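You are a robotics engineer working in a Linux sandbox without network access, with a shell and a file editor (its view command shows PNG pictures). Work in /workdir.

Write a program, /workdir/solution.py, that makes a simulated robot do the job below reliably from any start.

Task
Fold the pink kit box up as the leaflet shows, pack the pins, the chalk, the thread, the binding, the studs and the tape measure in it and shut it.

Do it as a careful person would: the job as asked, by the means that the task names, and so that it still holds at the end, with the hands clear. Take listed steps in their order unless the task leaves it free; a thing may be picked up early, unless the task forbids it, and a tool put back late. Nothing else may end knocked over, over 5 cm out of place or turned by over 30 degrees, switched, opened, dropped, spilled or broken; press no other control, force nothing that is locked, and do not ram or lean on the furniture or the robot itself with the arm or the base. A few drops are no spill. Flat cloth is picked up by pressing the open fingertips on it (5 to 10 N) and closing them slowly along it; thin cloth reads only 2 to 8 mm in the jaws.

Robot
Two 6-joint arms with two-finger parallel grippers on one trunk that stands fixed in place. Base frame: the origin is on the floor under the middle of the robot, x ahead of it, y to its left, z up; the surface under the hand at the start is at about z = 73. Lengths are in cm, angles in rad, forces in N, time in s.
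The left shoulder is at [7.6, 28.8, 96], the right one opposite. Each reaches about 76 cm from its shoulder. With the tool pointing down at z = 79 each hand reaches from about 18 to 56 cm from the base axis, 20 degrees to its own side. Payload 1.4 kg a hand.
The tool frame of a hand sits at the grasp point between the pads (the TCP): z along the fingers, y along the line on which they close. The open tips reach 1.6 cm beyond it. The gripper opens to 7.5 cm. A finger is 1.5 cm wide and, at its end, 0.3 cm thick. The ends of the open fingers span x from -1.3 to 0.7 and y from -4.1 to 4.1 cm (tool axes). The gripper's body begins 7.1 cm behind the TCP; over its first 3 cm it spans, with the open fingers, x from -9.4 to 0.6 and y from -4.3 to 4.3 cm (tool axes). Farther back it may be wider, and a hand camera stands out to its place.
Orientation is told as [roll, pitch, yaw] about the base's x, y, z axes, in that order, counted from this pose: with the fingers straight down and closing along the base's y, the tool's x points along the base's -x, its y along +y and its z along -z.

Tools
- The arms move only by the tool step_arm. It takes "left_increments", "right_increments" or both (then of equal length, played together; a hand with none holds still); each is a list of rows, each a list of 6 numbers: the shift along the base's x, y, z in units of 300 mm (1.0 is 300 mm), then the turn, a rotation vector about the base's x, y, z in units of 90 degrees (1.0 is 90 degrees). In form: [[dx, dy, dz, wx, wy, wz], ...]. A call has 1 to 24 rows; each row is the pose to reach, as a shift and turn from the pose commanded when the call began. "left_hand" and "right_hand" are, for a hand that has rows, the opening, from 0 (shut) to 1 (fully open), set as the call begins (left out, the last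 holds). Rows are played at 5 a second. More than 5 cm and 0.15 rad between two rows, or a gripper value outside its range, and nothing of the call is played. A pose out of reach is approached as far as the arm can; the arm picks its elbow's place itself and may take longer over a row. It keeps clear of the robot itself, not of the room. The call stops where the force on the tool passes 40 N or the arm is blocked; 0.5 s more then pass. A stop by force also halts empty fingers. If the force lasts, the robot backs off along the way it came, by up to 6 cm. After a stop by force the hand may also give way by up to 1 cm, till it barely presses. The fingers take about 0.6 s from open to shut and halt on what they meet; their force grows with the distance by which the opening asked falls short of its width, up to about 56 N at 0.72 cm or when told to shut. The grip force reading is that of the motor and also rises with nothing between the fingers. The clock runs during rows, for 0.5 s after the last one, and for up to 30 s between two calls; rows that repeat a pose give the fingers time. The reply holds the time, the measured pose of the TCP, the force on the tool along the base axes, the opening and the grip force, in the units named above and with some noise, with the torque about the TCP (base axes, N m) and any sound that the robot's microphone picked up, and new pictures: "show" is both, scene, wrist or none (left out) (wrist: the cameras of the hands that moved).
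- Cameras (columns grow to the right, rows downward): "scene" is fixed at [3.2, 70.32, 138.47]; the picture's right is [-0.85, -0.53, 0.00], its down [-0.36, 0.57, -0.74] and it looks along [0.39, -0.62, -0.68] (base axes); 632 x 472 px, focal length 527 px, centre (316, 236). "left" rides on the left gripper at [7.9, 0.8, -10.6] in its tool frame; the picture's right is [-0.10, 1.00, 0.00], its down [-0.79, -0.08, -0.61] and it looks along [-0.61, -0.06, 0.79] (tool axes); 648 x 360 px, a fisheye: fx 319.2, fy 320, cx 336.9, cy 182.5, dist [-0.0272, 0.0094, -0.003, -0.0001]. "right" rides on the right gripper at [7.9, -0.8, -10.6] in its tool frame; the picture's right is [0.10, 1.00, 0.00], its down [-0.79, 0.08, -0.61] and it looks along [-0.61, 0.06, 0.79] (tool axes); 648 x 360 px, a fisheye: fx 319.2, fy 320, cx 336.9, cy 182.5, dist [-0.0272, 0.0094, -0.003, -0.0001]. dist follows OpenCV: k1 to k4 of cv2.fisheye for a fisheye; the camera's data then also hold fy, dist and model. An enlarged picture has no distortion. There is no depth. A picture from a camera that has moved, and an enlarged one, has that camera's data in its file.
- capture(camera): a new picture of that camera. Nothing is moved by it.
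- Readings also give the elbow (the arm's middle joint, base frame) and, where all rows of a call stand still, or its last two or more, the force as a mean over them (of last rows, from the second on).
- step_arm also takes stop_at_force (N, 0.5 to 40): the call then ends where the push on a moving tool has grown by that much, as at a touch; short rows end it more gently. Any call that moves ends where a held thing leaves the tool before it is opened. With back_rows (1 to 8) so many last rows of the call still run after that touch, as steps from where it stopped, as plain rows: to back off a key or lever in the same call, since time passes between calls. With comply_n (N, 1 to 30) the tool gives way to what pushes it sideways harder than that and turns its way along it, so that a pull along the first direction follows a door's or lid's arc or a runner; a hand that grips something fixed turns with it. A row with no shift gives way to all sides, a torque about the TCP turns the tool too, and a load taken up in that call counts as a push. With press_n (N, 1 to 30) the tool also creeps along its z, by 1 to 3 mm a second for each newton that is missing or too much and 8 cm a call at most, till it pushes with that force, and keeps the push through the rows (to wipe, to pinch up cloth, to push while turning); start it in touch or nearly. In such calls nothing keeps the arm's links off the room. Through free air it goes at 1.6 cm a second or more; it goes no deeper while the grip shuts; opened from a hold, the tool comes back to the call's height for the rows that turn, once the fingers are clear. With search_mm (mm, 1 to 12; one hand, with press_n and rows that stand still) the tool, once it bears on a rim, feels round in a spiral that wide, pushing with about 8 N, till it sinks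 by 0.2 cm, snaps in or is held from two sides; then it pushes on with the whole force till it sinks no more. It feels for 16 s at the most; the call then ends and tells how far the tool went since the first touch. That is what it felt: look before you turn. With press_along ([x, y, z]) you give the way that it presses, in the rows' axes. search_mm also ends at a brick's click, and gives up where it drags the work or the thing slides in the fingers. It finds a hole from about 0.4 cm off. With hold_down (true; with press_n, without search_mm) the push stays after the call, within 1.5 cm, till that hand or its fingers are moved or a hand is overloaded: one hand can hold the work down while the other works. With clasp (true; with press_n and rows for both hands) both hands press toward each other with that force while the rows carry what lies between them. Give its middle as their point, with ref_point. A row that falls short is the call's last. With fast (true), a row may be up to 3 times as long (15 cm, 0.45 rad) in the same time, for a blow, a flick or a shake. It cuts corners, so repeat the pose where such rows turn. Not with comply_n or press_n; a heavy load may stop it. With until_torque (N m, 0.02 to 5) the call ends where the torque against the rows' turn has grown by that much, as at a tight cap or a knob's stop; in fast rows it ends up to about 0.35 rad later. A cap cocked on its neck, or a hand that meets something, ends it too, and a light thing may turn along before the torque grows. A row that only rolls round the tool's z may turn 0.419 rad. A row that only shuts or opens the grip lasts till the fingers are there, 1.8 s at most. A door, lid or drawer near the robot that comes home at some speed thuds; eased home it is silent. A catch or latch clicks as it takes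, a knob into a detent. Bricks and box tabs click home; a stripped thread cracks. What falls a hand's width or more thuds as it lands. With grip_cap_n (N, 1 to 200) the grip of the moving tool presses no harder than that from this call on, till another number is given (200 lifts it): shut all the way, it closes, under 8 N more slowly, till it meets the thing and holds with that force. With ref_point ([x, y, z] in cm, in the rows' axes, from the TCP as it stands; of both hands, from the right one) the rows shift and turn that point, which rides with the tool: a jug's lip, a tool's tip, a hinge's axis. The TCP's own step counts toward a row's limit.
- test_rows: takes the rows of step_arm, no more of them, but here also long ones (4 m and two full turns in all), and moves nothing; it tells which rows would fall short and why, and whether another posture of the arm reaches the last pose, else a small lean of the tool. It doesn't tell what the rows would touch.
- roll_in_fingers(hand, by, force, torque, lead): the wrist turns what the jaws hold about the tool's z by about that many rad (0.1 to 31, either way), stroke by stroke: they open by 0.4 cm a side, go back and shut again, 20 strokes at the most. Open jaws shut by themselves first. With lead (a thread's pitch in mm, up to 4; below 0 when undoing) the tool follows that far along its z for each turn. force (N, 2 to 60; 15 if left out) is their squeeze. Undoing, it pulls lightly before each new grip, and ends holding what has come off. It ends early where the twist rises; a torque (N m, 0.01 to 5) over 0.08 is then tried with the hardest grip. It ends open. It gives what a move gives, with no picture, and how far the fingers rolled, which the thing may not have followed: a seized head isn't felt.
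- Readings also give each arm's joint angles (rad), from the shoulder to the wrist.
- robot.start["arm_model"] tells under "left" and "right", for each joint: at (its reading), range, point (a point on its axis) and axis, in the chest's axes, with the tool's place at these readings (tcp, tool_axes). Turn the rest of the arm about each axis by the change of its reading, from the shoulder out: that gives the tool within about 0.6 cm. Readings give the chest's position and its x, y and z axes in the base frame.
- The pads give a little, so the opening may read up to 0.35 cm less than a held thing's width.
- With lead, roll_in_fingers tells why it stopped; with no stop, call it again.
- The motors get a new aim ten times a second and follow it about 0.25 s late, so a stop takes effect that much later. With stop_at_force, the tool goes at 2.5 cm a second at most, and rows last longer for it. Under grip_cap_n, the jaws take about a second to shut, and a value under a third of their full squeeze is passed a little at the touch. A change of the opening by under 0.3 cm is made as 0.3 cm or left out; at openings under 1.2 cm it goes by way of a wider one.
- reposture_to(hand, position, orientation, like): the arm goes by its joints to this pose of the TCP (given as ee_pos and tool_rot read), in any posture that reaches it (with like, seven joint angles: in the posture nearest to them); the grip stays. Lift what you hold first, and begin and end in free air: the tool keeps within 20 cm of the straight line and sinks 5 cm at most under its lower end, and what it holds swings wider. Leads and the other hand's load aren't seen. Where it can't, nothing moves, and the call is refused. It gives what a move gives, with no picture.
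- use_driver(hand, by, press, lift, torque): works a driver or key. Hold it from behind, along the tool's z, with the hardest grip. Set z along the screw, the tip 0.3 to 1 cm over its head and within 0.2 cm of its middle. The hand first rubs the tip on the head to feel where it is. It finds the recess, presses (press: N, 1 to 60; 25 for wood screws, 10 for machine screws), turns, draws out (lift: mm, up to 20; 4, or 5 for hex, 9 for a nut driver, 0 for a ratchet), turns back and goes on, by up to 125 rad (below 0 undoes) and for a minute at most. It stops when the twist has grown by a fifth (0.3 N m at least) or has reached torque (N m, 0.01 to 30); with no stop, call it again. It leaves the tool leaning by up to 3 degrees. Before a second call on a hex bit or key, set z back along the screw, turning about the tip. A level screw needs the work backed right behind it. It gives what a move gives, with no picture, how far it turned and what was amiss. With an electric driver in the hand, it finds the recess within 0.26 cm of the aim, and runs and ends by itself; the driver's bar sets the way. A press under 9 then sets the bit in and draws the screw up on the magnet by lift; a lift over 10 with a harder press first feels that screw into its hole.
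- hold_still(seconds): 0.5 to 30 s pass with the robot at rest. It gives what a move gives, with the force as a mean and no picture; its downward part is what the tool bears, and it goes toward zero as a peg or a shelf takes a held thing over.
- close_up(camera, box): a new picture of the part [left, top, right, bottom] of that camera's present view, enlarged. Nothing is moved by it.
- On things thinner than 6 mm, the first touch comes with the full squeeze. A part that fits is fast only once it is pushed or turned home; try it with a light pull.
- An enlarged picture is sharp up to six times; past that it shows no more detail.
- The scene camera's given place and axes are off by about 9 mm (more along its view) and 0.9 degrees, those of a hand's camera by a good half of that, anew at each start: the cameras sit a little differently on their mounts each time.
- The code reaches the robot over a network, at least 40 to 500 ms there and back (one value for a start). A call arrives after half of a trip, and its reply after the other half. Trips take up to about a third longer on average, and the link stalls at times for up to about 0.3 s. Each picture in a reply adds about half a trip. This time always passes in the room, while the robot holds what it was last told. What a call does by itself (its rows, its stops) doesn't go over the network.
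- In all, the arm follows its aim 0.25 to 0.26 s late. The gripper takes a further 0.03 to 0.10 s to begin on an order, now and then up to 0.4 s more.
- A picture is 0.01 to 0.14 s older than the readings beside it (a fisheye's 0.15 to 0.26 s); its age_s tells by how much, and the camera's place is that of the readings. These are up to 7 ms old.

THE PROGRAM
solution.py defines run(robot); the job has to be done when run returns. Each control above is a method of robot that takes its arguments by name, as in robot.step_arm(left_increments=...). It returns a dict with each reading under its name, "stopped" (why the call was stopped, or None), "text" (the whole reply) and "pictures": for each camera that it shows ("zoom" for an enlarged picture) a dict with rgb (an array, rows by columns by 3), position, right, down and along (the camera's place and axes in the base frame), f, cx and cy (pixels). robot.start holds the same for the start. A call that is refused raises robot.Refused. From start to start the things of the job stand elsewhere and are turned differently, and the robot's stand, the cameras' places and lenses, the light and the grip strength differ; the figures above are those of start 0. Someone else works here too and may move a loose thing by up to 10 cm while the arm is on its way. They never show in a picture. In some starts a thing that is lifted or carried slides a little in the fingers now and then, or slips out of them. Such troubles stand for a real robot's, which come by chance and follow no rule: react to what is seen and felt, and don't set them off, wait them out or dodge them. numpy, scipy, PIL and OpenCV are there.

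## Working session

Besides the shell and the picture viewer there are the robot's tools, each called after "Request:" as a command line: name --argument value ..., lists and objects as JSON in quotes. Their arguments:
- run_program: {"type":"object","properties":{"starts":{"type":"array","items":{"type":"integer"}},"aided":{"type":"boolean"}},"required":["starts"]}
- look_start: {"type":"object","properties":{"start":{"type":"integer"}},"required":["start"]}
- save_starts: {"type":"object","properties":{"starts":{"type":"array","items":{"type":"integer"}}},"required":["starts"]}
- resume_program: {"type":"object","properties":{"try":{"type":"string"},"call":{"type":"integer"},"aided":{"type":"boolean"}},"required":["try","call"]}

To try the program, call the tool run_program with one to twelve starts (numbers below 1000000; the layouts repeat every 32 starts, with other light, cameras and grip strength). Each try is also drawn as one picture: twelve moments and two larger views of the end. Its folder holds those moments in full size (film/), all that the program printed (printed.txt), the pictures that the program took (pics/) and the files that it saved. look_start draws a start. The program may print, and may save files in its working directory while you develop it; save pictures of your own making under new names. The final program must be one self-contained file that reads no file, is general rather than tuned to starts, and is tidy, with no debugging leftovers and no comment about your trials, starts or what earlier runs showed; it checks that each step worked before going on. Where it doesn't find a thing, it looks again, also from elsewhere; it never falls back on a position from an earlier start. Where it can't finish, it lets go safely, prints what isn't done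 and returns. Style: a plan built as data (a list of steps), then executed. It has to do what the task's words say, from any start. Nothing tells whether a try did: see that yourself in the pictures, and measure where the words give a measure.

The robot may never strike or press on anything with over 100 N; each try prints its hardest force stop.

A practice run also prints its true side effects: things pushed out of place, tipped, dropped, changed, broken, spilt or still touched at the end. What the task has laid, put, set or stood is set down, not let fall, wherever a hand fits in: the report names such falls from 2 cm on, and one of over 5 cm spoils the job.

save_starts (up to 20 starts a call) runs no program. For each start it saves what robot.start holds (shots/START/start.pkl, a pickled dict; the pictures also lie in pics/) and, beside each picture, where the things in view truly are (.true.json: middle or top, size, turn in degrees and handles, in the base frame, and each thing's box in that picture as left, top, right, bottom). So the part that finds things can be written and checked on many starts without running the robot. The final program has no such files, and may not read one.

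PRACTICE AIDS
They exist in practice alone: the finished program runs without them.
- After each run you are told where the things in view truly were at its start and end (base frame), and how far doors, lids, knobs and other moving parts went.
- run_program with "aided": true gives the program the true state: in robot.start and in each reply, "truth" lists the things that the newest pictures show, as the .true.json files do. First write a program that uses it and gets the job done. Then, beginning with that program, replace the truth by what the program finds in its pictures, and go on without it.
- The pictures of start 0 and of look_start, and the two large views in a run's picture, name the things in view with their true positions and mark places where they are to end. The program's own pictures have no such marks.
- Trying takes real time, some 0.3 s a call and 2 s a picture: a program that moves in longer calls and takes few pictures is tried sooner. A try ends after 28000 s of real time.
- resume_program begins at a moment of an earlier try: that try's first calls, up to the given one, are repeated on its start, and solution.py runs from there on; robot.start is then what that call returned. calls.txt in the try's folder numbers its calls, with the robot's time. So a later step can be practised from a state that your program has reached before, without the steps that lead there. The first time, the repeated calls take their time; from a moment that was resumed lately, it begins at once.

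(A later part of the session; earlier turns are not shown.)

```bash
cd /workdir; mkdir -p bak/096; cp src/[a-k]_*.py bak/096/; cat src/g_site.py
```

```text
# ---------------------------------------------------------------- hands on the card

@dataclass(frozen=True)
class Section:
    """An upright plane across a crease, in the box's frame: u runs outward from the origin, v up from the table.

    The jaws close within this plane, the camera is on one side of it, and the tool may be pitched out of it.
    """
    origin: tuple
    outward: tuple
    facing: int = 1
    pitch: float = 0

    @classmethod
    def across(cls, crease, facing, pitch=0, along=0.0):
        """At a crease of the flat blank, shifted along it toward the camera's side."""
        panel = BLANK[crease]
        return cls(tuple(panel.hinge + along * facing * np.array(panel.outward)[::-1] * (-1, 1)), panel.outward, facing, pitch)

    def vector(self, uv):
        return np.array((*self.outward, 0.0)) * uv[0] + UP * uv[1]

    def tip(self, uv, tilt, off=0.0, force=(0, 0), bearing=None):
        """The wrist tilted outward, and at uv the point between the fingertips, or that off cm farther out.

        The force acts there too, unless bearing says how far out it does.
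        """
        axes = axes_of(self.vector(-polar(90 - tilt)), self.facing * np.cross(UP, self.vector((1, 0)))) @ rot(Y, self.pitch)
        place = (*self.origin, 0) + self.vector(uv - off * polar(-tilt)) - TIP * axes[:, 2]
        outer = axes[:, 1] @ self.vector(polar(-tilt))
        return Aim(pose(place, axes), self.vector(force), np.array([0, outer * (off if bearing is None else bearing), TIP]))

    def grip(self, angle, radius, press=0):
        """Holding by its faces a flap that stands at this angle, and pressing its crease onto the table."""
        aim = self.tip((0, CARD / 2) + radius * polar(angle), 90 - angle, force=(0, -press))
        return replace(aim, point=((*self.origin, 0) - aim.pose[:3, 3]) @ aim.pose[:3, :3])


@dataclass(frozen=True)
class Grasp:
    """The left hand taking a flap of this length, at rest at this angle, by its faces."""
    section: Section
    length: float
    rest: float

    @property
    def tilt(self):
        return float(np.clip(66 - self.rest, 0, 40))

    @property
    def overlap(self):
        lowest = 0.45 + 0.75 * abs(np.sin(np.radians(self.section.pitch)))
        return min(2.2, (self.length * polar(self.rest)[1] - lowest) / polar(self.tilt)[0])

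    @property
    def radius(self):
        return self.length - self.overlap - 0.3 * min(1, abs(90 - self.tilt - self.rest) / 28)

    def scoop(self, out, width=3.3):
        """The outer finger reaching under the flap's edge, so far out from it."""
        tip = self.length * polar(self.rest) - self.overlap * polar(90 - self.tilt) + (0.15 + out, 0)
        return self.section.tip(tip, self.tilt, width / 2)

    def at(self, angle, press=0):
        return self.section.grip(angle, self.radius, press)

    def above(self):
        return self.scoop(1.1).backed(6)

    def aims(self):
        return [self.above(), self.scoop(1.1), self.at(90 - self.tilt, 4)]

    def take(self, rig):
        """From above, close the jaws on the flap."""
        if self.overlap < 0.4:
            raise Trouble('the flap lies too flat')
        rig.follow('left', [self.scoop(1.1).backed(3)], pace=1.5, width=3.3, free=True)
        rig.follow('left', [self.scoop(1.1), self.scoop(0.1)], pace=0.7)
        rig.follow('left', [self.scoop(0.1, 1.5)], width=1.5, cap=40)
        rig.follow('left', [self.at(90 - self.tilt)], pace=0.6, width=0, rest=4)
        if not 0.05 < rig.width('left') < 0.7:
            raise Trouble('the flap is not between the jaws')

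    def swing(self, rig, start, end):
        rig.follow('left', [self.at(angle, 5) for angle in np.linspace(start, end, int(abs(end - start) / 6) + 2)])

    def let_go(self, rig, angle, rest):
        """Open as far as the flap springs back from this angle, and draw off it."""
        rig.follow('left', [self.at(angle)], pace=0.8)
        rig.grip('left', max(3, 2 * self.length * abs(polar(angle - rest)[1]) + 1.2), rest=3)
        rig.follow('left', [self.at(angle).backed(6)], pace=2, rest=2)


PITCHES = 0, 10, -10, 20, -20, 30, -30


# ---------------------------------------------------------------- where to work

EASY, FIT = 2.0, 0.7
# The share of an aim's force that must be reached; the right hand only holds down.
NEEDED = {'left': 1.0, 'right': 0.68}
LIFTED = 17


@dataclass(frozen=True)
class Way:
    """A way to do a step: its choice, the aims in the box's frame that the hands must reach, and its drawback.

    With points to hold, the right hand presses the box down at one of them, in a stance found for the purpose.
    With the poses of the card's panels, a wrist that comes low has to keep clear of them,
    and they have to keep out of the room that is wanted: balls (x, y, z, radius) in the base frame.
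    """
    choice: object
    left: list = ()
    right: list = ()
    drawback: float = 0
    hold: list = ()
    stance: Aim = None
    card: np.ndarray = None
    room: list = ()


class Site(Rig):
    """The rig, with the means to judge where the box should lie and to bring it there."""

    def __init__(self, robot):
        super().__init__(robot)
        self.tries = Counter()

    def lenience(self, step):
        """The degrees by which a fold may fall short, once doing it again has not helped."""
        return 3 * max(0, self.tries[step] - 1)

    def trunk_room(self, hand, q):
        """The gap to the trunk as the robot reckons it at these joint readings."""
        return trunk_gap(hand, twisted(chain(hand, q)[0], np.r_[-self.belief.x[SLOT[hand][10:13]], 0, 0, 0]))

    def ease(self, hand, aim):
        """How comfortably an arm takes up each of a stack of aims; below 0 it cannot."""
        offsets = self.belief.x[SLOT[hand][:6]]
        q = joints(hand, aim.pose) - offsets
        ease = 10 * joint_room(q)
        near = ease > 0
        aim = replace(aim, pose=aim.pose[near], force=np.broadcast_to(aim.force, (len(near), 3))[near])
        limits = [ease[near], self.trunk_room(hand, q[near]) - 0.8, self.room_gap(balls(hand, aim.pose), BALLS[:, 3]) + 1]
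        if aim.force.any():
            q, lean = aim.leaning(hand)
            limits += [10 * joint_room(q - offsets) + 0.7, self.trunk_room(hand, q - offsets) - 0.3, MAX_LEAN + 0.7 - NEEDED[hand] * lean]
        ease[near] = np.min(limits, 0)
        return ease

    def wrist_ease(self, hand, T, frames, card):
        """How well the wrist's motor clears the table, the surroundings and the card, with the box at each of the frames."""
        motor = motor_balls(hand, *chain(hand, joints(hand, T))[1:])
        local = carried(np.linalg.inv(frames), motor)
        gaps = np.minimum(card_gap(card, local), local[..., 2]).min(-1) - MOTOR
        return np.minimum(gaps - 0.5, self.room_gap(motor, MOTOR))

    def rate(self, way, frames, bar=0):
        """The least ease along a way, for the box lying at each of the frames; exact only where above the bar."""
        rating = np.full(len(frames), EASY)
        if len(way.hold):
            rating = np.minimum(rating, (68 - norm((carried(frames, way.hold) - SHOULDER['right'])[..., :2]).min(-1)) / 4)
        if len(way.room):
            rating = np.minimum(rating, (card_gap(way.card, carried(np.linalg.inv(frames), way.room[:, :3])) - way.room[:, 3]).min(-1))
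        for hand in HANDS:
            for aim in getattr(way, hand)[::-1]:
                alive = rating > bar
                if alive.any():
                    rating[alive] = np.minimum(rating[alive], self.ease(hand, aim.within(frames[alive])))
                    if way.card is not None and aim.pose[2, 2] > -0.75:
                        alive = rating > bar
                        rating[alive] = np.minimum(rating[alive], self.wrist_ease(hand, frames[alive] @ aim.pose, frames[alive], way.card))
        return rating

    def rate_best(self, ways, frames):
        """For each of the frames, the rating of the best of these ways, less its drawback; 0 if none will do."""
        best = np.zeros(len(frames))
        for way in ways:
            best = np.maximum(best, (1 - way.drawback) * self.rate(way, frames, best / (1 - way.drawback)))
        return best

    def find_stance(self, way, angles, frame):
        """How well the right hand can hold the box down clear of the card and the left arm, and the aim for it."""
        which, swing, tilt, roll = np.array(list(product(range(len(way.hold)), range(-60, 61, 20), range(10, 60, 9),
                                                         range(-120, 121, 30)))).T
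        tips = carried(frame, way.hold)[which]
        ahead = tips - SHOULDER['right']
        ahead = np.c_[polar(np.degrees(np.arctan2(ahead[:, 1], ahead[:, 0])) + swing), 0 * swing]
        axes = axes_of(ahead * polar(tilt)[:, 1:] - UP * polar(tilt)[:, :1], -ahead) @ rot(UP, roll[:, None])
        aim = Aim(pose(tips - TIP * axes[..., 2], axes), -14 * UP)
        rating = np.minimum(self.ease('right', aim), self.ease('right', aim.shifted(8 * UP)))
        for refused in self.refused:
            rating[norm(balls('right', aim.pose) - balls('right', refused)).max(-1) < 5] = 0
        alive = np.flatnonzero(rating > 0)
        poses = np.linalg.inv(frame) @ aim.pose
        rating[alive] = np.minimum(rating[alive], 1.3 * (body_gap(poses[alive], angles, 0) - 0.5))
        gap = np.where(rating > 0, 6.0, 0)
        for left in way.left:
            alive = np.flatnonzero(gap > 0)
            pressing = chain('right', replace(aim, pose=aim.pose[alive]).command('right'))[0]
            gap[alive] = np.minimum(gap[alive], arms_gap('right', np.array([aim.pose[alive], pressing]), frame @ left.pose).min(0))
        rating = np.minimum(rating, gap / 2)
        best = np.argmax(np.minimum(rating, 1.3) + gap / 8 - tilt / 200 - 0.03 * which - 9 * (rating <= 0))
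        return rating[best], Aim(poses[best])

    def choose(self, ways, frame):
        """The best of these ways for the box lying there, and its rating."""
        rated = [((1 - way.drawback) * self.rate(way, frame[None])[0], way) for way in ways]
        best = 0, None
        for rating, way in sorted(rated, key=lambda pair: -pair[0])[:3]:
            if rating > best[0] and len(way.hold):
                ease, stance = self.find_stance(way, self.belief.angles, frame)
                rating, way = min(rating, ease), replace(way, stance=stance)
            if rating > best[0]:
                best = rating, way
        return best

    def leeway(self, spots):
        """For the box at each of the spots: its gap to the surroundings, or its want of support."""
        rim = rim_points(fold(self.belief.angles))
        hull = cv2.convexHull(rim[:, :2].astype(np.float32))[:, 0]
        outline = np.r_[rim[::20], np.c_[hull, 0 * hull[:, 0]]]
        floor = np.c_[np.r_[[(0, 0)], BLANK['floor'].outline], np.zeros(5)]
        strays = [norm(PLANE[..., :2] - spot[:2]) - 5 for name, (spot, foot) in self.things.items() if not foot and name not in self.packed]
        clear = np.min([self.room.to_board, self.room.to_tall, norm(PLANE[..., :2]) - 14, *strays], 0)
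        return np.concatenate([np.minimum(lookup(clear, carried(frames, outline)).min(-1),
                                          (lookup(self.room.to_edge, carried(frames, floor)) - (7, -3, -3, -3, -3)).min(-1))
                               for frames in map(lying, np.array_split(spots, 40))])

    def approach(self, hand, aim, width, way):
        """Fly to an aim over the box and look from there; follow the box if it has moved."""
        if not self.arms[OTHER[hand]].aim.force.any():
            self.park(OTHER[hand])
        for _ in range(3):
            self.fly(hand, aim.within(self.frame).pose, width, floor=3)
            shift = self.look(hand)
            if shift > 1 and self.rate(way, self.frame[None])[0] <= 0:
                raise Trouble('the box has moved out of reach')
            if shift < 2:
                return
        raise Trouble('the box does not lie still')

    def hold_down(self, way, force):
        """Press the box onto the table with the right hand's shut fingers."""
        self.approach('right', way.stance.shifted(8 * UP), 0, way)
        self.follow('right', [way.stance.shifted(3 * UP), way.stance.shifted(1.8 * UP)], pace=1.8, free=True)
        try:
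            self.follow('right', [way.stance, replace(way.stance, force=-force * UP)], pace=0.5)
        except Halted:
            if norm((self.local('right') - way.stance.pose)[:3, 3]) > 3:
                raise
            self.move('right', [Aim(self.tool('right'), -0.75 * force * UP)], pace=0.5)

    def rehearse(self, way):
        """Ask the robot whether the left arm can go this way beside the right one."""
        aims = [replace(aim, pose=self.belief.read_tool('left', aim.pose)) for aim in (aim.within(self.frame) for aim in way.left)]
        commands = np.array([chain('left', aim.command('left'))[0] for aim in aims])
        if 'other arm' in self.call('test_rows', left_increments=as_rows(self.arms['left'].command, commands))['text']:
            raise Trouble('the arms would meet')

    def lift_holder(self, way):
        """Lift the right hand off the card, as high as the left arm leaves room for."""
        aims = [way.stance.shifted(height * UP) for height in range(3, 9)]
        clear = arms_gap('right', self.frame @ stacked(aims[1:]), self.tool('left')) > 3
        self.follow('right', [way.stance, aims[clear.cumprod().sum()]], pace=2)

    def handles(self):
        """The ways to move the box: by a side that stands up, or else by the fingertips pressed on its floor."""
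        angles, ways = self.belief.angles, []
        for side, facing, pitch in product(('left side', 'right side'), (1, -1), PITCHES):
            grasp = Grasp(Section.across(side, facing, pitch, 1), WALL, angles[side])
            if grasp.rest > LIFTED and body_gap(grasp.at(90).pose, angles, CARD, [side]) > 0.6:
                ways.append(Way((side, grasp), [grasp.at(90).backed(6), grasp.at(90)], drawback=abs(pitch) / 100))
        if max(angles['left side'], angles['right side']) < 45:
            for y, turn in product((-5, 5), range(0, 360, 90)):
                drag = Section((0, y), tuple(polar(turn))).tip((0, CARD), 0, force=(0, -9))
                ways.append(Way(None, [drag.shifted(7 * UP), drag], drawback=0.5))
        return ways

    def routes(self, handles):
        """A grid of free spots, and the cheapest route to each: nodes count the spots unheld, then held by each handle."""
        here = self.belief.spot
        offsets = np.stack(np.meshgrid(np.arange(-40, 41, 2), np.arange(-60, 61, 2), np.arange(-180, 180, 6), indexing='ij'), -1)
        spots, away = here + offsets, norm(offsets * (1, 1, 0.4))
        inside = (away == 0) | (spots[..., 0] > 18) & (norm(spots[..., :2] - SHOULDER['left'][:2]) < 66)
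        leeway = np.full(inside.shape, -np.inf)
        leeway[inside] = self.leeway(spots[inside])
        free = leeway > np.minimum(1.0, leeway[away == 0] - 0.8 + 0.15 * away)
        index = np.where(free, np.cumsum(free).reshape(free.shape) - 1, -1)
        spots, leeway, frames, count, start = spots[free], leeway[free], lying(spots[free]), free.sum(), index[away == 0][0]

        def links(starts, ends, efforts):
            return sparse.csr_matrix((efforts * np.ones(len(starts)), (starts, ends)), (count, count))

        moves = [m for m in product((-1, 0, 1), repeat=3) if m > (0, 0, 0)]
        padded = np.pad(np.pad(index, ((1, 1), (1, 1), (0, 0)), constant_values=-1), ((0, 0), (0, 0), (1, 1)), 'wrap')
        pairs = [np.c_[np.arange(count), np.roll(padded, np.negative(m), (0, 1, 2))[1:-1, 1:-1, 1:-1][free],
                       np.full(count, round(10 * norm(np.array(m) * (2, 2, 1.5))))] for m in moves]
        a, b, length = np.concatenate([pair[pair[:, 1] >= 0] for pair in pairs], dtype=np.int32).T
        blocks = [[links([], [], 0)] * (len(handles) + 1) for _ in range(len(handles) + 1)]
        for layer, way in enumerate(handles, 1):
            ease = self.rate(way, frames)
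            strain = 1 + 2 * way.drawback + 0.8 * np.maximum(0, 4.2 - leeway) ** 2 + np.maximum(0, 1.5 - ease)
            ok = (ease[a] > 0.4) & (ease[b] > 0.4) & (bool(way.choice) | (spots[a, 2] == spots[b, 2]))
            stops = np.flatnonzero(ease > 0.4)
            takes = stops[self.rate(Way(None, way.choice[1].aims() if way.choice else []), frames[stops]) > 0.25]
            slides = links(a[ok], b[ok], length[ok] / 40 * (strain[a[ok]] + strain[b[ok]]))
            blocks[layer][layer], blocks[layer][0] = slides + slides.T, links(stops, stops, 1)
            blocks[0][layer] = links(takes, takes, 60 if way.choice else 120)
        cost, came = dijkstra(sparse.bmat(blocks, 'csr'), indices=start, return_predecessors=True)
        return spots, cost[:count] + 8 * np.maximum(0, 4 - leeway) + 20 * np.maximum(0, FRONT + 1 - spots[:, 0]), came

    def best_spot(self, spots, cost, steps):
        """The worth and number of the spot that suits the first of these steps, and as many of the next as may be."""
        frames, angles = lying(spots), self.belief.angles
        ways, alive = steps[0].ways(self, angles), np.flatnonzero(np.isfinite(cost))
        worth = np.full(len(spots), -np.inf)
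        worth[alive] = -cost[alive]
        for k, step in enumerate(steps[:6]):
            rating = self.rate_best(step.ways(self, angles), frames[alive])
            worth[alive] += np.interp(rating, (0, FIT, EASY), (0, 70, 90)) if k else np.interp(rating, (0, FIT, EASY), (-600, 0, 90))
            worth[alive[rating <= 0]] -= 0 if k else np.inf
            alive, angles = alive[rating > 0.5 * FIT], {**angles, **step.outcome}
        best = -np.inf, None
        for _ in range(25):
            spot = worth.argmax()
            if worth[spot] <= best[0]:
                break
            shortfall = self.rate_best(ways, frames[[spot]])[0] - self.choose(ways, frames[spot])[0]
            if shortfall < self.rate_best(ways, frames[[spot]])[0] and worth[spot] - 150 * shortfall > best[0]:
                best = worth[spot] - 150 * shortfall, spot
            worth[norm(np.c_[spots[:, :2] - spots[spot, :2], wrap(spots[:, 2] - spots[spot, 2]) / 3]) < 5] = -np.inf
        return best

    def first_leg(self, steps):
        """The handle and the spots for the first part of the way to a better place, or nothing if there is none."""
        handles = self.handles()
        spots, cost, came = self.routes(handles)
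        nodes = [self.best_spot(spots, cost, steps)[1]]
        if nodes[0] is None:
            raise Trouble('there is no place at which it can be done')
        while came[nodes[-1]] >= 0:
            nodes.append(came[nodes[-1]])
        layers, places = np.divmod(nodes[-2::-1], len(spots))
        if len(layers):
            path = spots[places[:layers.argmin()]]
            path[:, 2] = np.unwrap(path[:, 2], period=360)
            path[1:-1] = (path[:-2] + path[1:-1] + path[2:]) / 3
            return handles[layers[0] - 1], path

    def slide(self, handle, path):
        """Slide the box over the table through these spots."""
        planned = self.belief.spot.copy()
        side, grasp = handle.choice or (None, None)
        self.approach('left', grasp.above() if grasp else handle.left[0], 3.3 if grasp else 6, handle)
        shift = self.belief.spot - planned
        if norm(shift * (1, 1, 0.3)) > 2:
            return
        frames = lying(path + np.linspace(1, 0, len(path))[:, None] * shift)
        if grasp:
            grasp = replace(grasp, rest=self.belief.angles[side])
            grasp.take(self)
            grasp.swing(self, 90 - grasp.tilt, 90)
            self.move('left', [grasp.at(90, 0.5).within(T) for T in frames], pace=2)
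            self.belief.expect_spot(path[-1])
            self.belief.expect({side: max(grasp.rest, 50)}, 4)
            grasp.let_go(self, 90, self.belief.angles[side])
        else:
            above, drag = handle.left
            self.follow('left', [drag.shifted(1.2 * UP), drag.shifted(0), drag], pace=0.5)
            pulls = 4 * unit(np.diff(frames[:, :3, 3], axis=0))
            self.move('left', [replace(drag.within(T), force=drag.force + pull) for T, pull in zip(frames[1:], pulls)], pace=1, rest=2)
            self.belief.expect_spot(path[-1], 2)
            self.follow('left', [drag.shifted(0), above], pace=1.5)
        self.look('left', 'scene')

    def prepare(self, steps):
        """Bring the box to where the first of these steps can be done, and return the way to do it."""
        for _ in range(7):
            rating, way = self.choose(steps[0].ways(self, self.belief.angles), self.frame)
            leg = rating < FIT and self.first_leg(steps)
            if not leg:
                break
            self.slide(*leg)
        if way is None:
            raise Trouble('the box does not lie where it can be worked on')
        return way
```

```bash
cd /workdir; cat src/k_plan.py; cat runs/120_start153/printed.txt | tail -30; tail -80 runs/120_start153/detail.txt | cut -c1-260
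```

```text
# ---------------------------------------------------------------- the job

class Bench(Site):
    """The site, with what is known of the things to pack."""

    def __init__(self, robot):
        super().__init__(robot)
        self.sights, self.load = [], None

    def foot_at(self, place):
        """The height above the table of what lies under a place."""
        if card_gap(self.belief.frames(), np.array([*place[:2], TABLE + CARD / 2])) < 0.1:
            return CARD
        return BOARD if self.room is None or lookup(self.room.to_board, place[None])[0] < 0 else 0

    def spot_thing(self, name, views, miss, within=14):
        """Note where these views show a thing, if any does; its yaw stays as near as it can to what it was."""
        fits = [fit for view in views for fit in find_thing(view, THINGS[name], self.foot_at)
                if fit[0] < miss and (name not in self.things or norm(fit[1][:2] - self.things[name][0][:2]) < within)]
        if not fits:
            return False
        _, spot, foot = min(fits, key=lambda fit: fit[0])
        yaw = self.things[name][0][2] if name in self.things else 0
        self.things[name] = np.array([*spot[:2], yaw if THINGS[name].round else yaw + wrap(2 * (spot[2] - yaw)) / 2]), foot
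        x, y, _ = carried(np.linalg.inv(self.frame), [(*spot[:2], TABLE)])[0]
        self.packed.pop(name, None)
        if abs(x) < 9.2 and abs(y) < 6.6:
            self.packed[name] = np.array([x, y, spot[2] - self.belief.spot[2]])
        return True

    def view(self, camera):
        shot = self.picture(camera)
        return self.belief.true_view(shot.view, shot.tool)

    def locate(self, name, hand, miss=0.3):
        """Measure where a thing and its near neighbours lie, and return whether the hand's camera shows it from where it is."""
        views = [self.view(hand)]
        if not self.spot_thing(name, views, miss):
            self.hunt(name)
            return False
        for other in THINGS:
            if other not in (name, *self.packed) and norm((self.things[other][0] - self.things[name][0])[:2]) < 8:
                self.spot_thing(other, views, 0.2)
        return True

    def hunt(self, name):
        """Look for a thing from above where it last was, then all over the table."""
        targets = [self.things[name][0][:2]] if name in self.things else []
        for target in targets + [(x, y) for y in (-20, 0, 20, -35, 35) for x in (52, 32)]:
            hand = 'right' if target[1] < 5 else 'left'
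            for _ in self.tour(hand, np.array(target), 1, (15,), 5):
                if self.spot_thing(name, [self.view(hand), self.view('scene')], 0.3, np.inf):
                    return
        raise Trouble(f'the {name} cannot be found')

    def viewpoints(self, hand, target, count, heights):
        """Poses, as unlike each other as may be, from which a hand's camera looks at a place on the table."""
        height, lean, azimuth, roll = np.array(list(product(heights, (0, 18, 36), range(0, 360, 45), range(0, 360, 30)))).T
        ahead = np.c_[polar(azimuth), 0 * azimuth]
        axes = axes_of(ahead * polar(lean)[:, 1:] - UP * polar(lean)[:, :1], -ahead) @ rot(UP, roll[:, None])
        eye, sight = axes @ (7.9, 0, -10.6), axes @ (-0.61, 0, 0.79)
        places = (*target, TABLE) - eye + sight * ((height + eye[:, 2]) / np.minimum(sight[:, 2], -0.1))[:, None]
        poses = pose(places, axes)[sight[:, 2] < -0.5]
        q = joints(hand, poses)
        poses = poses[(joint_room(q) > 0.15) & (abs(q[:, 0]) < 1.22) & (self.clearances(hand, poses).min(0) > 2.5)]
        chosen, q = [], joints(hand, poses)
        novelty = -poses[:, 2, :3] @ (-0.61, 0, 0.79)
        for _ in range(min(count, len(poses))):
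            chosen.append(novelty.argmax())
            novelty = norm(q[:, None] - q[chosen]).min(1)
        return poses[sorted(chosen, key=lambda k: q[k, 5])]

    def tour(self, hand, target, count, heights, floor):
        """Stop with the open hand at each viewpoint to which there is a free way."""
        self.park(OTHER[hand])
        for T in self.viewpoints(hand, target, count, heights):
            if self.flight(hand, T, floor)[0] > -1:
                self.fly(hand, T, JAWS, floor)
                yield

    def chart(self, *cameras):
        """Look at the box, and add the pictures to the map of the table and the things on it."""
        shots = [self.picture(camera) for camera in cameras]
        if not self.belief.spot.any():
            self.belief.expect_spot(self.search([self.belief], shots).belief.spot)
        self.see(shots)
        self.sights += [(self.belief.true_view(shot.view, shot.tool), shot.hidden) for shot in shots]
        for name in THINGS:
            self.spot_thing(name, [view for view, _ in self.sights[-len(shots):]], 0.2 if name in self.things else 0.5)
        self.room = Room(self.sights, self.belief.frames(), np.array([spot[:2] for spot, _ in self.things.values()]))

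    def learn_mount(self, hand):
        """Learn how a hand's camera sits, if the open fingers stand out well from what is behind them."""
        shot, trial = self.picture(hand), self.belief.copy()
        clear = trial.see_fingers(shot.view, shot.tool) > 0.68
        if clear:
            self.belief = trial
        return clear

    def survey(self):
        """Find everything, and learn the errors of the arms and cameras by viewing the flat blank from several sides."""
        unsure = [hand for hand in HANDS if not self.learn_mount(hand)]
        self.chart('scene', *HANDS)
        for hand in HANDS:
            self.park(hand)
        self.chart('scene')
        for hand in unsure:
            for _ in self.tour(hand, self.belief.spot[:2], 8, (13, 18), 6):
                if self.learn_mount(hand):
                    break
        for hand, y, count in (('right', 7, 4), ('left', -6, 3), ('left', 14, 3)):
            target = min(carried(self.frame, [(x, y + dy, 0) for x in (-6, 6) for dy in (-8, 8)])[:, :2],
                         key=lambda place: norm(place - SHOULDER[hand][:2]))
            for _ in self.tour(hand, target, count, (9, 13), 4):
                self.chart(hand)
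        for name in THINGS:
            if name not in self.things:
                self.hunt(name)

    def find_again(self, doubts):
        """Look at the box from high up with each hand in turn, and find it wherever it is."""
        shots = [self.picture(hand) for hand in HANDS for _ in self.tour(hand, self.belief.spot[:2], 2, (24, 28), 15)]
        self.park('right')
        self.see(shots + [self.picture('scene')], doubts)

    def retreat(self):
        """Put down what is carried, let go of the card and take both hands up and away, whichever can go first."""
        if self.load:
            self.load.put_back(self)
        for hand in 2 * HANDS:
            if not self.parked(hand):
                with suppress(Trouble):
                    here = Aim(self.tool(hand))
                    self.move(hand, [here], pace=2, width=max(3, self.width(hand) + 1), rest=2)
                    if self.clearances(hand, here.pose)[2:].min() < 2:
                        self.move(hand, [here.backed(4), here.backed(4).shifted(4 * UP)], pace=1.5)
                with suppress(Trouble):
                    self.park(hand)


def make_plan(first, second):
    """The leaflet's steps, then the packing, then the lid; first and second name the two sides."""
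    on_lid = tuple(product((0, 6, -6), (13, 20, 4)))
    at_the_ends, on_flap = ((0, -3), (0, 26), (7, 22), (-7, 22), (5, -3), (-5, -3)), ((7, 30), (-7, 30))
    plan = []
    for side in (first, second):
        plan += [Prise(f'{side} side', 1.2), Fold(f'{side} side', 146, 76)]
    plan += [Ear(f'{side} front ear', on_lid, 16) for side in (first, second)]
    plan += [Prise('inner wall', 0.4, 37), RaiseFront(), RollOver()]
    plan += [Ear(f'{side} back ear', at_the_ends + on_flap, 10) for side in (first, second)]
    for side in (first, second):
        plan += [Prise(f'{side} wing', 1.0), Fold(f'{side} wing', 156, 87)]
    plan += [Prise('lid flap', 1.0), Fold('lid flap', 102, 52)]
    # The back ears are checked once more while there is room in the box to overbend them.
    plan += [Ear(f'{side} back ear', at_the_ends, 10) for side in (first, second)]
    for name in THINGS:
        plan += [Fetch(name), Pack(name)]
    return plan + [SquareEars(), CreaseLid(), Shut()]


def prospect(rig, plan):
    """The worth of the best places at which to lift the plan's first side, and then to fold it."""
    trial, total = copy(rig), 0
    for k in (0, 1):
        spots, cost, _ = trial.routes(trial.handles())
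        worth, spot = trial.best_spot(spots, cost, plan[k:2])
        if spot is None:
            return -np.inf
        total += worth
        trial.belief = trial.belief.supposing(plan[k].outcome)
        trial.belief.expect_spot(spots[spot])
    return total


def best_plan(rig):
    """The plan that begins with the side that is easier to get at; where neither is easy, more of the table is charted first."""
    plans = make_plan('left', 'right'), make_plan('right', 'left')
    prospects = [prospect(rig, plan) for plan in plans]
    if max(prospects) < -500:
        for target in ((16, 45), (14, 65)):
            for _ in rig.tour('left', np.array(target), 2, (15, 20), 6):
                rig.chart('left', 'scene')
        prospects = [prospect(rig, plan) for plan in plans]
    return plans[np.argmax(prospects)]


def execute(rig, plan, at=0):
    """Do each step until it is seen to be done, going back to the one before if that has come undone."""
    while at < len(plan):
        step = plan[at]
        if step.done(rig):
            at += 1
        elif at and not plan[at - 1].done(rig):
            at -= 1
        elif rig.tries[step] == step.tries:
            return plan[at:]
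        else:
            rig.tries[step] += 1
            rig.worked |= Counter(step.outcome)
            try:
                step.perform(rig, rig.prepare([later for later in plan[at:] if not later.done(rig)]))
            except Trouble as trouble:
                print(f'While {step}: {trouble}')
                recover(rig, step)
    return []


def recover(rig, step):
    for _ in range(3):
        try:
            rig.retreat()
            rig.belief.loosen(0.7, 2, 4)
            rig.find_again(step.halfway)
            return
        except Trouble as trouble:
            print(f'While drawing back: {trouble}')


def run(robot):
    rig = Bench(robot)
    try:
        rig.survey()
        left = execute(rig, best_plan(rig))
    except Trouble as trouble:
        left = [f'everything ({trouble})']
    with suppress(Trouble):
        rig.retreat()
    print('Not done: ' + ', '.join(map(str, left)) if left else 'The box is folded, packed and shut.')
While turning in the left back ear: the arm fell short
While packing the pins: the arm fell short
While shutting the lid: the box is not to be made out
While shutting the lid: the arm fell short
While shutting the lid: there is no place at which it can be done
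Not done: shutting the lid
cpu 469
1384 see l 0.94 (36,3,10) e[-0.6  0.3 -0. ] lf=15/14
1396 STOP stopped in row 11 (left hand): the held thing left the tool; the commanded pose is now the measured one []
1429 see ls 0.70 MENDED !bw12/36 !lf15/64 (37,0,10) e[-1.1  3.1 -0.1] fw=51/89? wt=66/84? lf=57/24
1435 == 20 packing the pins Hold(hand='right', pitch=0, turn=0, cant=0) 2.0
1446  thing pins True [0.04] [-0.7 -0.2  0.1]  
1453  thing pins True [0.05, 0.13] [-0.7 -0.4 -0.1]  
1453  rise -0.28 room 4.5 [-0.05, 0.02, -0.06]
1463 see r 0.60 MENDED !bw1/15 !rbe0/13 (33,19,-171) e[ -4.8  21.6 179.5] fw=53/89 wt=67/84 lw=51/94? rs=104/90? rw=87/93?
1495 STOP None ['right hand out of reach, approached as far as the arm can: row 21 (row 21: joint 6 at its end (1 is at the shoulder); short by 0.3 cm and 0.14 rad)']
While packing the pins: the arm fell short
1579 see llrrs 0.82 MENDED !lbe8/28 !rbe17/36 (37,-2,10) e[-0.7  0.4 -0.3] fw=86/89 wt=73/84 lf=29/24 lw=94/94 rs=91/90? rbe=94/90? rw=93/93
1641 == 20 packing the pins Hold(hand='right', pitch=0, turn=0, cant=0) 2.0
1649  thing pins True [0.05] [-0.6 -0.3  0.4]  
1655  thing pins True [0.03, 0.14] [-0.6 -0.2  0.1]  
1655  rise -0.25 room 4.6 [-0.2, 0.02, -0.11]
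1666 see r 0.93 (37,-3,10) e[-0.7  0.3 -0.3] wt=73/84
1674 see r 0.94 (37,-3,10) e[-0.6  0.2 -0.4] wt=73/84
1674  thing pins True [0.08, 0.1] [-0.5  0.2 -0.3]  [-6.3 -2.9 90. ]
1677 == 22 packing the chalk Hold(hand='right', pitch=-12, turn=180, cant=0) 2.0
1686  thing chalk True [0.06] [-0.9  0.1 -0.3]  
1692  thing chalk True [0.05, 0.39] [-0.9  0.3  0.2]  
1692  rise -0.26 room 4.9 [0.04, -0.05, 0.03]
1707 see r 0.74 (37,-3,10) e[-0.6  0.2 -0.2] wt=73/84
1715 see r 0.85 (37,-3,10) e[-0.6  0.2 -0.3] wt=73/84 rbe=90/90
1715  thing chalk True [0.13, 0.18] [-0.5 -0.1 -0.3]  [ 5.8  3.7 90. ]
1718 == 24 packing the thread Hold(hand='right', pitch=0, turn=180, cant=0) 2.0
1726  thing thread True [0.02] [-0.8  0.1 -0.5]  
1732  thing thread True [0.03] [-0.8  0.4 -0. ]  
1732  rise -0.25 room 4.6 [0.08, 0.03, 0.07]
1747 see r 0.95 (37,-3,10) e[-0.6  0.2 -0.3] wt=74/84
1754 see r 0.98 (37,-3,10) e[-0.6  0.2 -0.3] wt=74/84
1754  thing thread True [0.1] [-0.6  0.1  0.4]  [ 5.7 -3.  90.7]
1758 == 26 packing the binding Hold(hand='right', pitch=-12, turn=180, cant=0) 2.0
1766  thing binding True [0.03] [-0.8  0.1 -0.4]  
1772  thing binding True [0.04, 0.46] [-0.9  0.3 -0.1]  
1772  rise -0.28 room 8.6 [0.01, -0.06, -0.03]
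1786 see r 0.79 (37,-3,10) e[-0.6  0.2 -0.3] wt=74/84
1793 see r 0.91 (37,-3,10) e[-0.6  0.2 -0.3] wt=74/84
1793  thing binding True [0.37] [-0.6 -0.1  3.1]  [-6.6  3.5 94.5]
1796 == 28 packing the studs Hold(hand='right', pitch=0, turn=90, cant=0) 2.0
1806  thing studs True [0.03] [-0.5 -0.2  0. ]  
1812  thing studs True [0.03] [-0.5 -0.1  0. ]  
1812  rise -0.24 room 8.6 [0.0, -0.1, -0.13]
1829 see r 0.99 (37,-3,10) e[-0.6  0.3 -0.3] wt=75/84
1838 see r 0.99 (37,-3,10) e[-0.6  0.2 -0.3] wt=75/84
1838  thing studs True [0.06] [-0.6  0.1 -0. ]  [ -0.3  -3.2 -12. ]
1840 == 30 packing the tape measure Hold(hand='right', pitch=0, turn=90, cant=0) 2.0
1852  thing tape measure True [0.07] [-0.7  0.4  0. ]  
1858  thing tape measure True [0.06] [-0.6  0.4  0. ]  
1858  rise -0.22 room 12.8 [0.02, -0.07, -0.03]
1875 see r 1.00 (37,-3,10) e[-0.6  0.2 -0.3] wt=75/84
1883 see r 0.98 (37,-3,10) e[-0.6  0.2 -0.3] wt=75/84
1883  thing tape measure True [0.26, 0.26] [-0.5 -0.1 -0. ]  [ -0.6   4.  -16.9]
1886 == 32 raising the back wall ([0, 0], 1, 0) 1.4
1892 see r 0.96 (37,-3,9) e[-0.6  0.2 -0.6] wt=75/84
1901 see l 0.97 (37,-3,10) e[-0.5  0.3 -0.4] wt=77/84
1936 see ls 0.97 (37,-3,9) e[-0.6  0.2 -0.6] fw=90/89 wt=77/84 bw=20/0?
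1975 see rs 0.96 (37,-3,9) e[-0.6  0.3 -0.5] wt=77/84 bw=45/0? l=14/13 lf=27/38
1978 == 33 shutting the lid ([0, 0], 1, 0) 1.4
1984 see r 0.97 (37,-3,9) e[-0.6  0.2 -0.7] wt=77/84
2007 see rs 0.93 (37,-3,9) e[-0.5  0.2 -0.7] wt=77/84 bw=90/90 l=61/61 lf=28/38 lbe=87/90
2021 STOP stopped in row 2 (right hand): the held thing left the tool; the commanded pose is now the measured one []
2069 see rls 0.94 MENDED (36,2,11) e[-0.5  0.2 -1. ] wt=77/84 bw=57/65 l=68/59 lf=6/10
2123 == 33 shutting the lid ([0, 0], 1, 0) 2.0
2131 see r 0.96 MENDED (36,2,11) e[-0.8 -0.  -1. ] wt=77/84 bw=48/64? l=63/56
2154 see rs 0.56 !bw15/43 !l14/46 !lf0/14 (36,2,11) e[-1.9  3.4  0. ] wt=77/84 bw=90/69 lf=5/-39 lbe=86/112 lw=94/87 rbe=90/114 rw=91/85
While shutting the lid: the box is not to be made out
2254 see llrrs 0.88 MENDED !ls43/89 (37,-1,11) e[-0.8  0.3 -0.1] wt=76/84 bw=54/53 l=55/57 lf=-3/-4 lbe=90/88? lw=90/87
2272 == 33 shutting the lid ([0, 0], 1, 0) 1.4
2277 see r 0.97 (37,-1,11) e[-0.8  0.3 -0.1] wt=76/84 rw=85/85?
2300 see rs 0.72 MENDED !rs7/21 (38,-1,11) e[-0.7  0.8 -0.8] tilt5 wt=76/83 bw=80/81 l=57/61 lbe=90/89 rbe=91/89
2309 STOP None ['right hand out of reach, approached as far as the arm can: row 8 (row 8: the arm would meet the other arm; short by 2.1 cm and 0.105 rad)']
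While shutting the lid: the arm fell short
2310 STOP None ['left hand out of reach, approached as far as the arm can: row 1 (row 1: the arm would meet the other arm; short by 1.5 cm and 0.035 rad)']
2311 STOP None ['left hand out of reach, approached as far as the arm can: row 1 (row 1: the arm would meet the other arm; short by 4.1 cm and 0.07 rad)']
2389 see llrrs 0.73 !f5/18 !lf14/86 !lbe4/14 (41,-2,27) e[-0.9  0.3 -0.7] wt=76/83 bw=54/52 l=54/56 lf=72/-56 lbe=93/88?
While shutting the lid: there is no place at which it can be done
2497 see llrrs 0.85 !lf0/55 !lbe6/16 (41,-1,28) e[-0.9  0.6 -0.4] fw=85/89? wt=77/83 lf=50/-53
Not done: shutting the lid
cpu 469
```

```bash
cd /workdir; grep -n "" runs/120_start153/detail.txt | awk -F: '$1>60' | cut -d: -f2- | awk '$1>1250 && $1<1440' | cut -c1-260; cat src/h_steps.py
```

```text
1252 see l 1.00 (60,35,105) e[-0.4 -0.3 -0.6] lw=29/26
1254 == 14 folding the left wing ([-10.2, 22.0], -1, -20) 2.0
1260 see l 0.85 (60,35,105) e[-0.3 -0.3 -0.7] wt=85/85?
1305 see ls 0.94 (60,35,106) e[-0.3 -0.2 -0.4] lw=94/94
1309 slide ('right side', -10) [ 60.4  35.2 105.6] [36.4  3.2  9.6]
1325 see l 0.93 (61,35,106) e[-0.2 -0.1 -0.5]
1348 see ls 0.93 (36,2,10) e[-0.5  0.3 -1. ]
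1351 == 15 lifting the lid flap ([0.0, 28.2], 1, 0) 2.0
1355 see l 0.99 (36,3,10) e[-0.6  0.4 -1.1]
1376 see l 0.84 (36,3,10) e[-0.6  0.3 -0. ] lf=23/14
1378 == 16 folding the lid flap ([0.0, 28.2], 1, 0) 2.0
1384 see l 0.94 (36,3,10) e[-0.6  0.3 -0. ] lf=15/14
1396 STOP stopped in row 11 (left hand): the held thing left the tool; the commanded pose is now the measured one []
1429 see ls 0.70 MENDED !bw12/36 !lf15/64 (37,0,10) e[-1.1  3.1 -0.1] fw=51/89? wt=66/84? lf=57/24
1435 == 20 packing the pins Hold(hand='right', pitch=0, turn=0, cant=0) 2.0


# ---------------------------------------------------------------- folding the tray

class Step:
    """A step of the plan: it tells whether it is done, lists the ways to do it, and is performed in one of them."""
    tries = 5
    # The creases' angles that it brings about, and those that it may leave if it is broken off.
    outcome, halfway = {}, ()


def sections(crease, pitches):
    """The sections at which a flap may be worked, each with its drawback."""
    for pitch, share, facing in product(pitches, (0, 0.34, -0.34), (1, -1)):
        if share >= 0 or not pitch:
            yield Section.across(crease, facing, pitch, share * BLANK[crease].breadth), abs(pitch) / 100 + abs(share) / 6


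def flat_points(*places):
    return [(x, y, CARD) for x, y in places]


@dataclass(frozen=True)
class Prise(Step):
    """Lift a flap off the table: one fingertip presses inside its crease, the other pushes its edge, and the hand rolls."""
    crease: str
    inside: float
    roll: float = 42
    tries = 12
    PRESS = 20
    GAP = 1.42

    def __str__(self):
        return f'lifting the {self.crease}'

    @property
    def outcome(self):
        return {self.crease: 24}

    def done(self, rig):
        return rise(rig.belief.angles, self.crease) >= np.degrees(np.arcsin(self.GAP / BLANK[self.crease].length))

    def span(self, angle, roll=0):
        """The opening that reaches from the inner fingertip to the edge of the flap."""
        return self.inside * polar(roll)[0] + polar(angle - roll) @ (BLANK[self.crease].length, CARD / 2)

    def rolled(self, section, rest, roll, press):
        angle = roll + np.degrees(np.arcsin(polar(rest)[1] + self.inside * polar(roll)[1] / BLANK[self.crease].length))
        return section.tip((-self.inside, CARD), -roll, -self.span(angle, roll) / 2, (-0.15 * press, -press))

    def leaving(self, section):
        return section.tip((-self.inside - 1, 2), -self.roll, -3.4)

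    @staticmethod
    def viewing(section):
        return section.tip((0, 6), -25)

    def ways(self, rig, angles):
        ways = []
        for section, drawback in sections(self.crease, (0,)):
            aims = [self.rolled(section, 0, roll, self.PRESS) for roll in (0, self.roll)]
            if body_gap(stacked(aims), angles, 6.4).min() > 0.3:
                aims = [aims[0].backed(7), *aims, self.leaving(section), self.viewing(section)]
                ways.append(Way(section, aims, drawback=drawback, card=fold(angles)))
        return ways

    def perform(self, rig, way):
        section, rest = way.choice, max(0, rise(rig.belief.angles, self.crease))
        span = self.span(rest)
        width = min(JAWS, span + 1.3)
        landing = span - self.inside + 0.8 - width

        def level(u, v, width, press=0, pull=0):
            return section.tip((u, v), 2.5, -width / 2, (-pull, -press), -0.1 * width * (pull > 0))

        rig.approach('left', level(landing, 7, width), width, way)
        rig.follow('left', [level(landing, 1.4, width)], pace=2, free=True)
        rig.follow('left', [level(landing, CARD, width), level(landing, CARD, width, 8)], pace=0.5)
        rig.follow('left', [level(-self.inside, CARD, span, 8)], width=span - 0.05, cap=20, rest=2)
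        rig.follow('left', [level(-self.inside, CARD, span, self.PRESS, 3)], pace=0.8, rest=0)
        rig.grip('left', span - 2.5, cap=8)
        rig.follow('left', [self.rolled(section, rest, roll, self.PRESS) for roll in np.linspace(0, self.roll, 8)])
        rig.follow('left', [section.tip((-self.inside, CARD), -self.roll, -3.4, (0, -12))], width=6.8)
        rig.follow('left', [section.tip((-self.inside, CARD), -self.roll, -3.4), self.leaving(section), self.viewing(section)], pace=2, rest=2)
        own = rig.belief.angles[self.crease]
        rig.belief.expect({self.crease: own + 12}, 8)
        rig.look('left', doubts=[{self.crease: own}, {self.crease: own + 26}])


@dataclass(frozen=True)
class Fold(Step):
    """Take a lifted flap by its faces, and hold it overbent so that it springs back to the wanted angle."""
    crease: str
    to: float
    enough: float
    tries = 9
    KEPT = 0.58

    def __str__(self):
        return f'folding the {self.crease}'

    @property
    def outcome(self):
        return {self.crease: self.KEPT * self.to}

    def done(self, rig):
        return rig.belief.angles[self.crease] >= self.enough - rig.lenience(self)

    def ways(self, rig, angles):
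        ways = []
        for section, drawback in sections(self.crease, PITCHES):
            grasp = Grasp(section, BLANK[self.crease].length, angles[self.crease])
            turning = [grasp.at(angle, 5) for angle in (90, (90 + self.to) / 2, self.to)]
            low = body_gap(stacked(turning), angles, CARD, BLANK).min()
            skip = [name for name in PANELS if rides_on(name, self.crease)] + [BLANK[self.crease].parent]
            if low > -0.1 and body_gap(stacked(grasp.aims() + turning), angles, CARD, skip).min() > 0.1:
                ways.append(Way(grasp, grasp.aims() + turning, drawback=drawback, card=fold(angles)))
        return ways

    def perform(self, rig, way):
        rig.approach('left', way.choice.above(), 3.3, way)
        grasp = replace(way.choice, rest=rig.belief.angles[self.crease])
        rest = self.outcome[self.crease]
        grasp.take(rig)
        grasp.swing(rig, 90 - grasp.tilt, self.to)
        rig.wait(22)
        grasp.swing(rig, self.to, rest + 3)
        grasp.let_go(rig, rest + 3, rest)
        rig.belief.expect(self.outcome)
        rig.belief.expect({name: -7 for name in CREASES if BLANK[name].parent == self.crease}, 3)
        rig.belief.loosen(0.4, 1.5, 0)
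        rig.look('left', 'scene', doubts=[{self.crease: grasp.rest}])


@dataclass(frozen=True)
class Ear(Step):
    """Take an ear from above and swing it in about its upright crease, while the other hand holds the box down."""
    crease: str
    hold: tuple = ()
    press: float = 0
    tries = 6
    ENOUGH = 78

    def __str__(self):
        return f'turning in the {self.crease}'

    @property
    def outcome(self):
        return {self.crease: 88}

    def done(self, rig):
        return rig.belief.angles[self.crease] >= self.ENOUGH - rig.lenience(self)

    def at(self, angles, angle, facing):
        """With the camera toward the ear's free end (facing 1), the fingers' slope needs more room from the crease."""
        panel = BLANK[self.crease]
        up, out = X * np.sign(panel.hinge[0]), np.array((*panel.outward, 0))
        radius = panel.length - (1.3 if facing > 0 else 1.6)
        place = up * (HALF_LENGTH + 2.44 + TIP) + out * (abs(panel.hinge[1]) + radius)
        return Aim(pose(place, axes_of(-up, facing * out))).within(fold({**angles, self.crease: angle})[PANELS.index(self.crease)])

    def aims(self, angles, facing, to):
        aims = [self.at(angles, angle, facing) for angle in np.linspace(angles[self.crease], to, 4)]
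        return [aims[0].backed(5), *aims, aims[2].backed(6)]

    def ways(self, rig, angles):
        return [Way((facing, to), self.aims(angles, facing, to), drawback=drawback, hold=flat_points(*self.hold))
                for facing, to, drawback in ((-1, 155, 0), (1, 148, 0.3))]

    def turn(self, rig, facing, to, rest, seconds):
        """From above, take the ear, hold it bent to an angle for a while, and let go of it where it comes to rest."""
        angles = rig.belief.angles

        def swing(start, end):
            rig.follow('left', [self.at(angles, angle, facing) for angle in np.linspace(start, end, int(abs(end - start) / 6) + 2)])

        start = self.at(angles, angles[self.crease], facing)
        rig.follow('left', [start.backed(3)], pace=1.5, free=True)
        rig.follow('left', [start], pace=1)
        rig.grip('left', 0, cap=25, rest=5)
        if not 0.05 < rig.width('left') < 0.7:
            raise Trouble('the ear is not between the jaws')
        swing(angles[self.crease], to)
        rig.wait(seconds)
        rig.belief.expect({self.crease: rest}, 8)
        swing(to, rest)
        rig.grip('left', 2.3)
        rig.follow('left', [self.at(angles, rest, facing).backed(6)], pace=2, rest=2)

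    def perform(self, rig, way):
        facing, to = way.choice
        rig.hold_down(way, self.press)
        rig.approach('left', way.left[0], 3, way)
        rig.rehearse(way)
        before, rest = rig.belief.angles[self.crease], Fold.KEPT * to
        self.turn(rig, facing, to, rest, 15)
        rig.lift_holder(way)
        rig.look('left', 'right', doubts=[{self.crease: before}, {self.crease: rest - 25}])


FLOOR_POINTS = flat_points((0, 2), (4, 2), (-4, 2), (0, 4.5), (4, 4.5), (-4, 4.5))


def roll_of(angles):
    """How far the inner wall is turned in from the front wall."""
    return angles['wall top'] + angles['inner wall']


@dataclass(frozen=True)
class RaiseFront(Step):
    """Take the lifted inner wall and draw the front wall upright by it."""
    outcome = {'front wall': 49, 'inner wall': 23}
    halfway = [outcome]

    def __str__(self):
        return 'raising the front wall'

    def done(self, rig):
        return rig.belief.angles['front wall'] >= 42 or roll_of(rig.belief.angles) > 70

    @staticmethod
    def at(grasp, wall, end, force):
        """The front wall and the gripped inner wall at these angles to the table."""
        tip = (-WALL - TOP, CARD / 2) + WALL * polar(wall) + TOP * polar((wall + end) / 2) + grasp.radius * polar(end)
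        return grasp.section.tip(tip, 90 - end, force=force * polar(wall + 90))

    def ways(self, rig, angles):
        ways = []
        for section, drawback in sections('inner wall', PITCHES[:5]):
            grasp = Grasp(section, INNER, rise(angles, 'inner wall'))
            aims = grasp.aims() + [self.at(grasp, 45, 75, 5), self.at(grasp, 90, 100, 5)]
            if body_gap(stacked(aims), angles, CARD, ['inner wall']).min() > 0.4:
                ways.append(Way(grasp, aims, drawback=drawback, hold=FLOOR_POINTS))
        return ways

    def perform(self, rig, way):
        rig.hold_down(way, 18)
        rig.approach('left', way.choice.above(), 3.3, way)
        rig.rehearse(way)
        grasp = replace(way.choice, rest=rise(rig.belief.angles, 'inner wall'))
        grasp.take(rig)
        rising = zip(np.linspace(0, 90, 12), np.linspace(90 - grasp.tilt, 100, 12), [0, 3] + [5] * 10)
        rig.follow('left', [self.at(grasp, *stage) for stage in rising])
        rig.wait(10)
        rig.follow('left', [self.at(grasp, *stage) for stage in np.linspace((90, 100, 5), (52, 72, 0), 6)])
        rig.grip('left', 3)
        rig.follow('left', [self.at(grasp, 52, 72, 0).backed(6)], pace=2, rest=2)
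        rig.lift_holder(way)
        before = {crease: rig.belief.angles[crease] for crease in self.outcome}
        rig.belief.expect(self.outcome, 8)
        rig.look('left', 'right', doubts=[before])


@dataclass(frozen=True)
class RollOver(Step):
    """Push the front wall up, roll the inner wall over it between the jaws, and press with the palm till its tabs click."""
    tries = 6
    outcome = {'front wall': 90, 'wall top': 80, 'inner wall': 100, 'left side': 89, 'right side': 89}
    SPRUNG = [{'front wall': wall, 'wall top': 39, 'inner wall': 73} for wall in (53, 35, 70)]
    halfway = [outcome, *SPRUNG]
    # The inner fingertip's u and v, the opening, the tilt, and the force along u and v.
    STROKE = ((7.5, 13, 3.9, 0, 0, 0), (7.5, 7.2, 3.9, 0, 0, 0), (4.5, 7.4, 3.9, 0, 0, 0), (2, 8, 3.9, 0, -2, 0), (0, 8, 3.9, 0, -3, 0),
              (-1.2, 7.6, 3.9, 0, -4, -2), (-2.1, 6.5, 3.9, 0, -2, -5), (-2.3, 5, 3.9, 0, 0, -6), (-2.3, 3.8, 3.4, 0, 0, -6))
    # The same for an inner wall that has been rolled in before: the outer finger brings the front wall up.
    GATHER = ((-2.7, 12, 7.2, 0, 0, 0), (-2.7, 6.5, 7.2, 0, 0, 0), (-2.7, 3.1, 7.2, 0, 0, 0), (-4.5, 3.8, 7.2, 5, 0, 0),
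              (-4.6, 4.9, 6, 11, -2, 0), (-5.7, 5.5, 6, 15, -3, 0), (-3.8, 5, 4, 15, 0, 0), (-2.6, 3.9, 2.8, 0, 0, -4))
    SQUEEZE = (-1.9, 3, 2.7, 0, 0, -6), (-1.3, 2.2, 1.9, 0, 0, -6), (-0.8, 2, 1, 0, 0, -3)
    # Under each of these forces of the palm the jaws ease and shut, so that the tabs slide over the floor into their slots.
    PRESSES = 26, 28, 30, 30, 33, 33, 35

    def __str__(self):
        return 'locking the inner wall'

    def done(self, rig):
        angles = rig.belief.angles
        return angles['front wall'] > 80 and rise(angles, 'inner wall') > 255

    @staticmethod
    def stroke(section, u, v, width, tilt, *force):
        return section.tip((u, v), tilt, -width / 2, force)

    @staticmethod
    def palm(section, v, pitch, press=0):
        aim = replace(section, pitch=pitch).tip((-TOP / 2, v), 0, force=(0, -press))
        return replace(aim, point=np.array([-9.4, 0, -6.6]))

    def ways(self, rig, angles):
        stages = (self.GATHER if roll_of(angles) > 99 else self.STROKE) + self.SQUEEZE
        return [Way((section, stages), [self.stroke(section, *stages[k]) for k in (0, 1, 5, -1)] + [self.palm(section, 1.5, 24, 35)],
                    hold=FLOOR_POINTS) for section in (Section.across('front wall', facing, 0, 5) for facing in (1, -1))]

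    def perform(self, rig, way):
        (section, stages), clicks = way.choice, rig.clicks
        rig.hold_down(way, 18)
        rig.approach('left', way.left[0], stages[0][2], way)
        rig.rehearse(way)
        rig.follow('left', [way.left[1]], pace=2, free=True)
        for width, run in groupby(stages[2:], lambda stage: stage[2]):
            rig.follow('left', [self.stroke(section, *stage) for stage in run], pace=0.9 if width > 3.5 else 0.4, width=width, cap=200, rest=2)
        rig.grip('left', 0, rest=5)
        rig.grip('left', 1.3)
        rig.follow('left', [self.palm(section, 2.6, 0), self.palm(section, 2.6, 24)])
        for press, width in product(self.PRESSES, (1.22, 0)):
            if rig.clicks < clicks + 2:
                with suppress(Halted):
                    rig.follow('left', [self.palm(section, 1.5, 24, press)], pace=0.5, width=width, rest=10)
        rig.follow('left', [self.palm(section, 2.5, 24)], pace=2)
        rig.grip('left', 3 if rig.clicks > clicks else JAWS)
        rig.follow('left', [self.palm(section, 9, 24), self.palm(section, 10, 0)], pace=2, rest=2)
        rig.lift_holder(way)
        rig.belief.expect(self.outcome, 4)
        rig.look('left', 'right', 'scene', doubts=[] if rig.clicks >= clicks + 2 else self.SPRUNG)
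```

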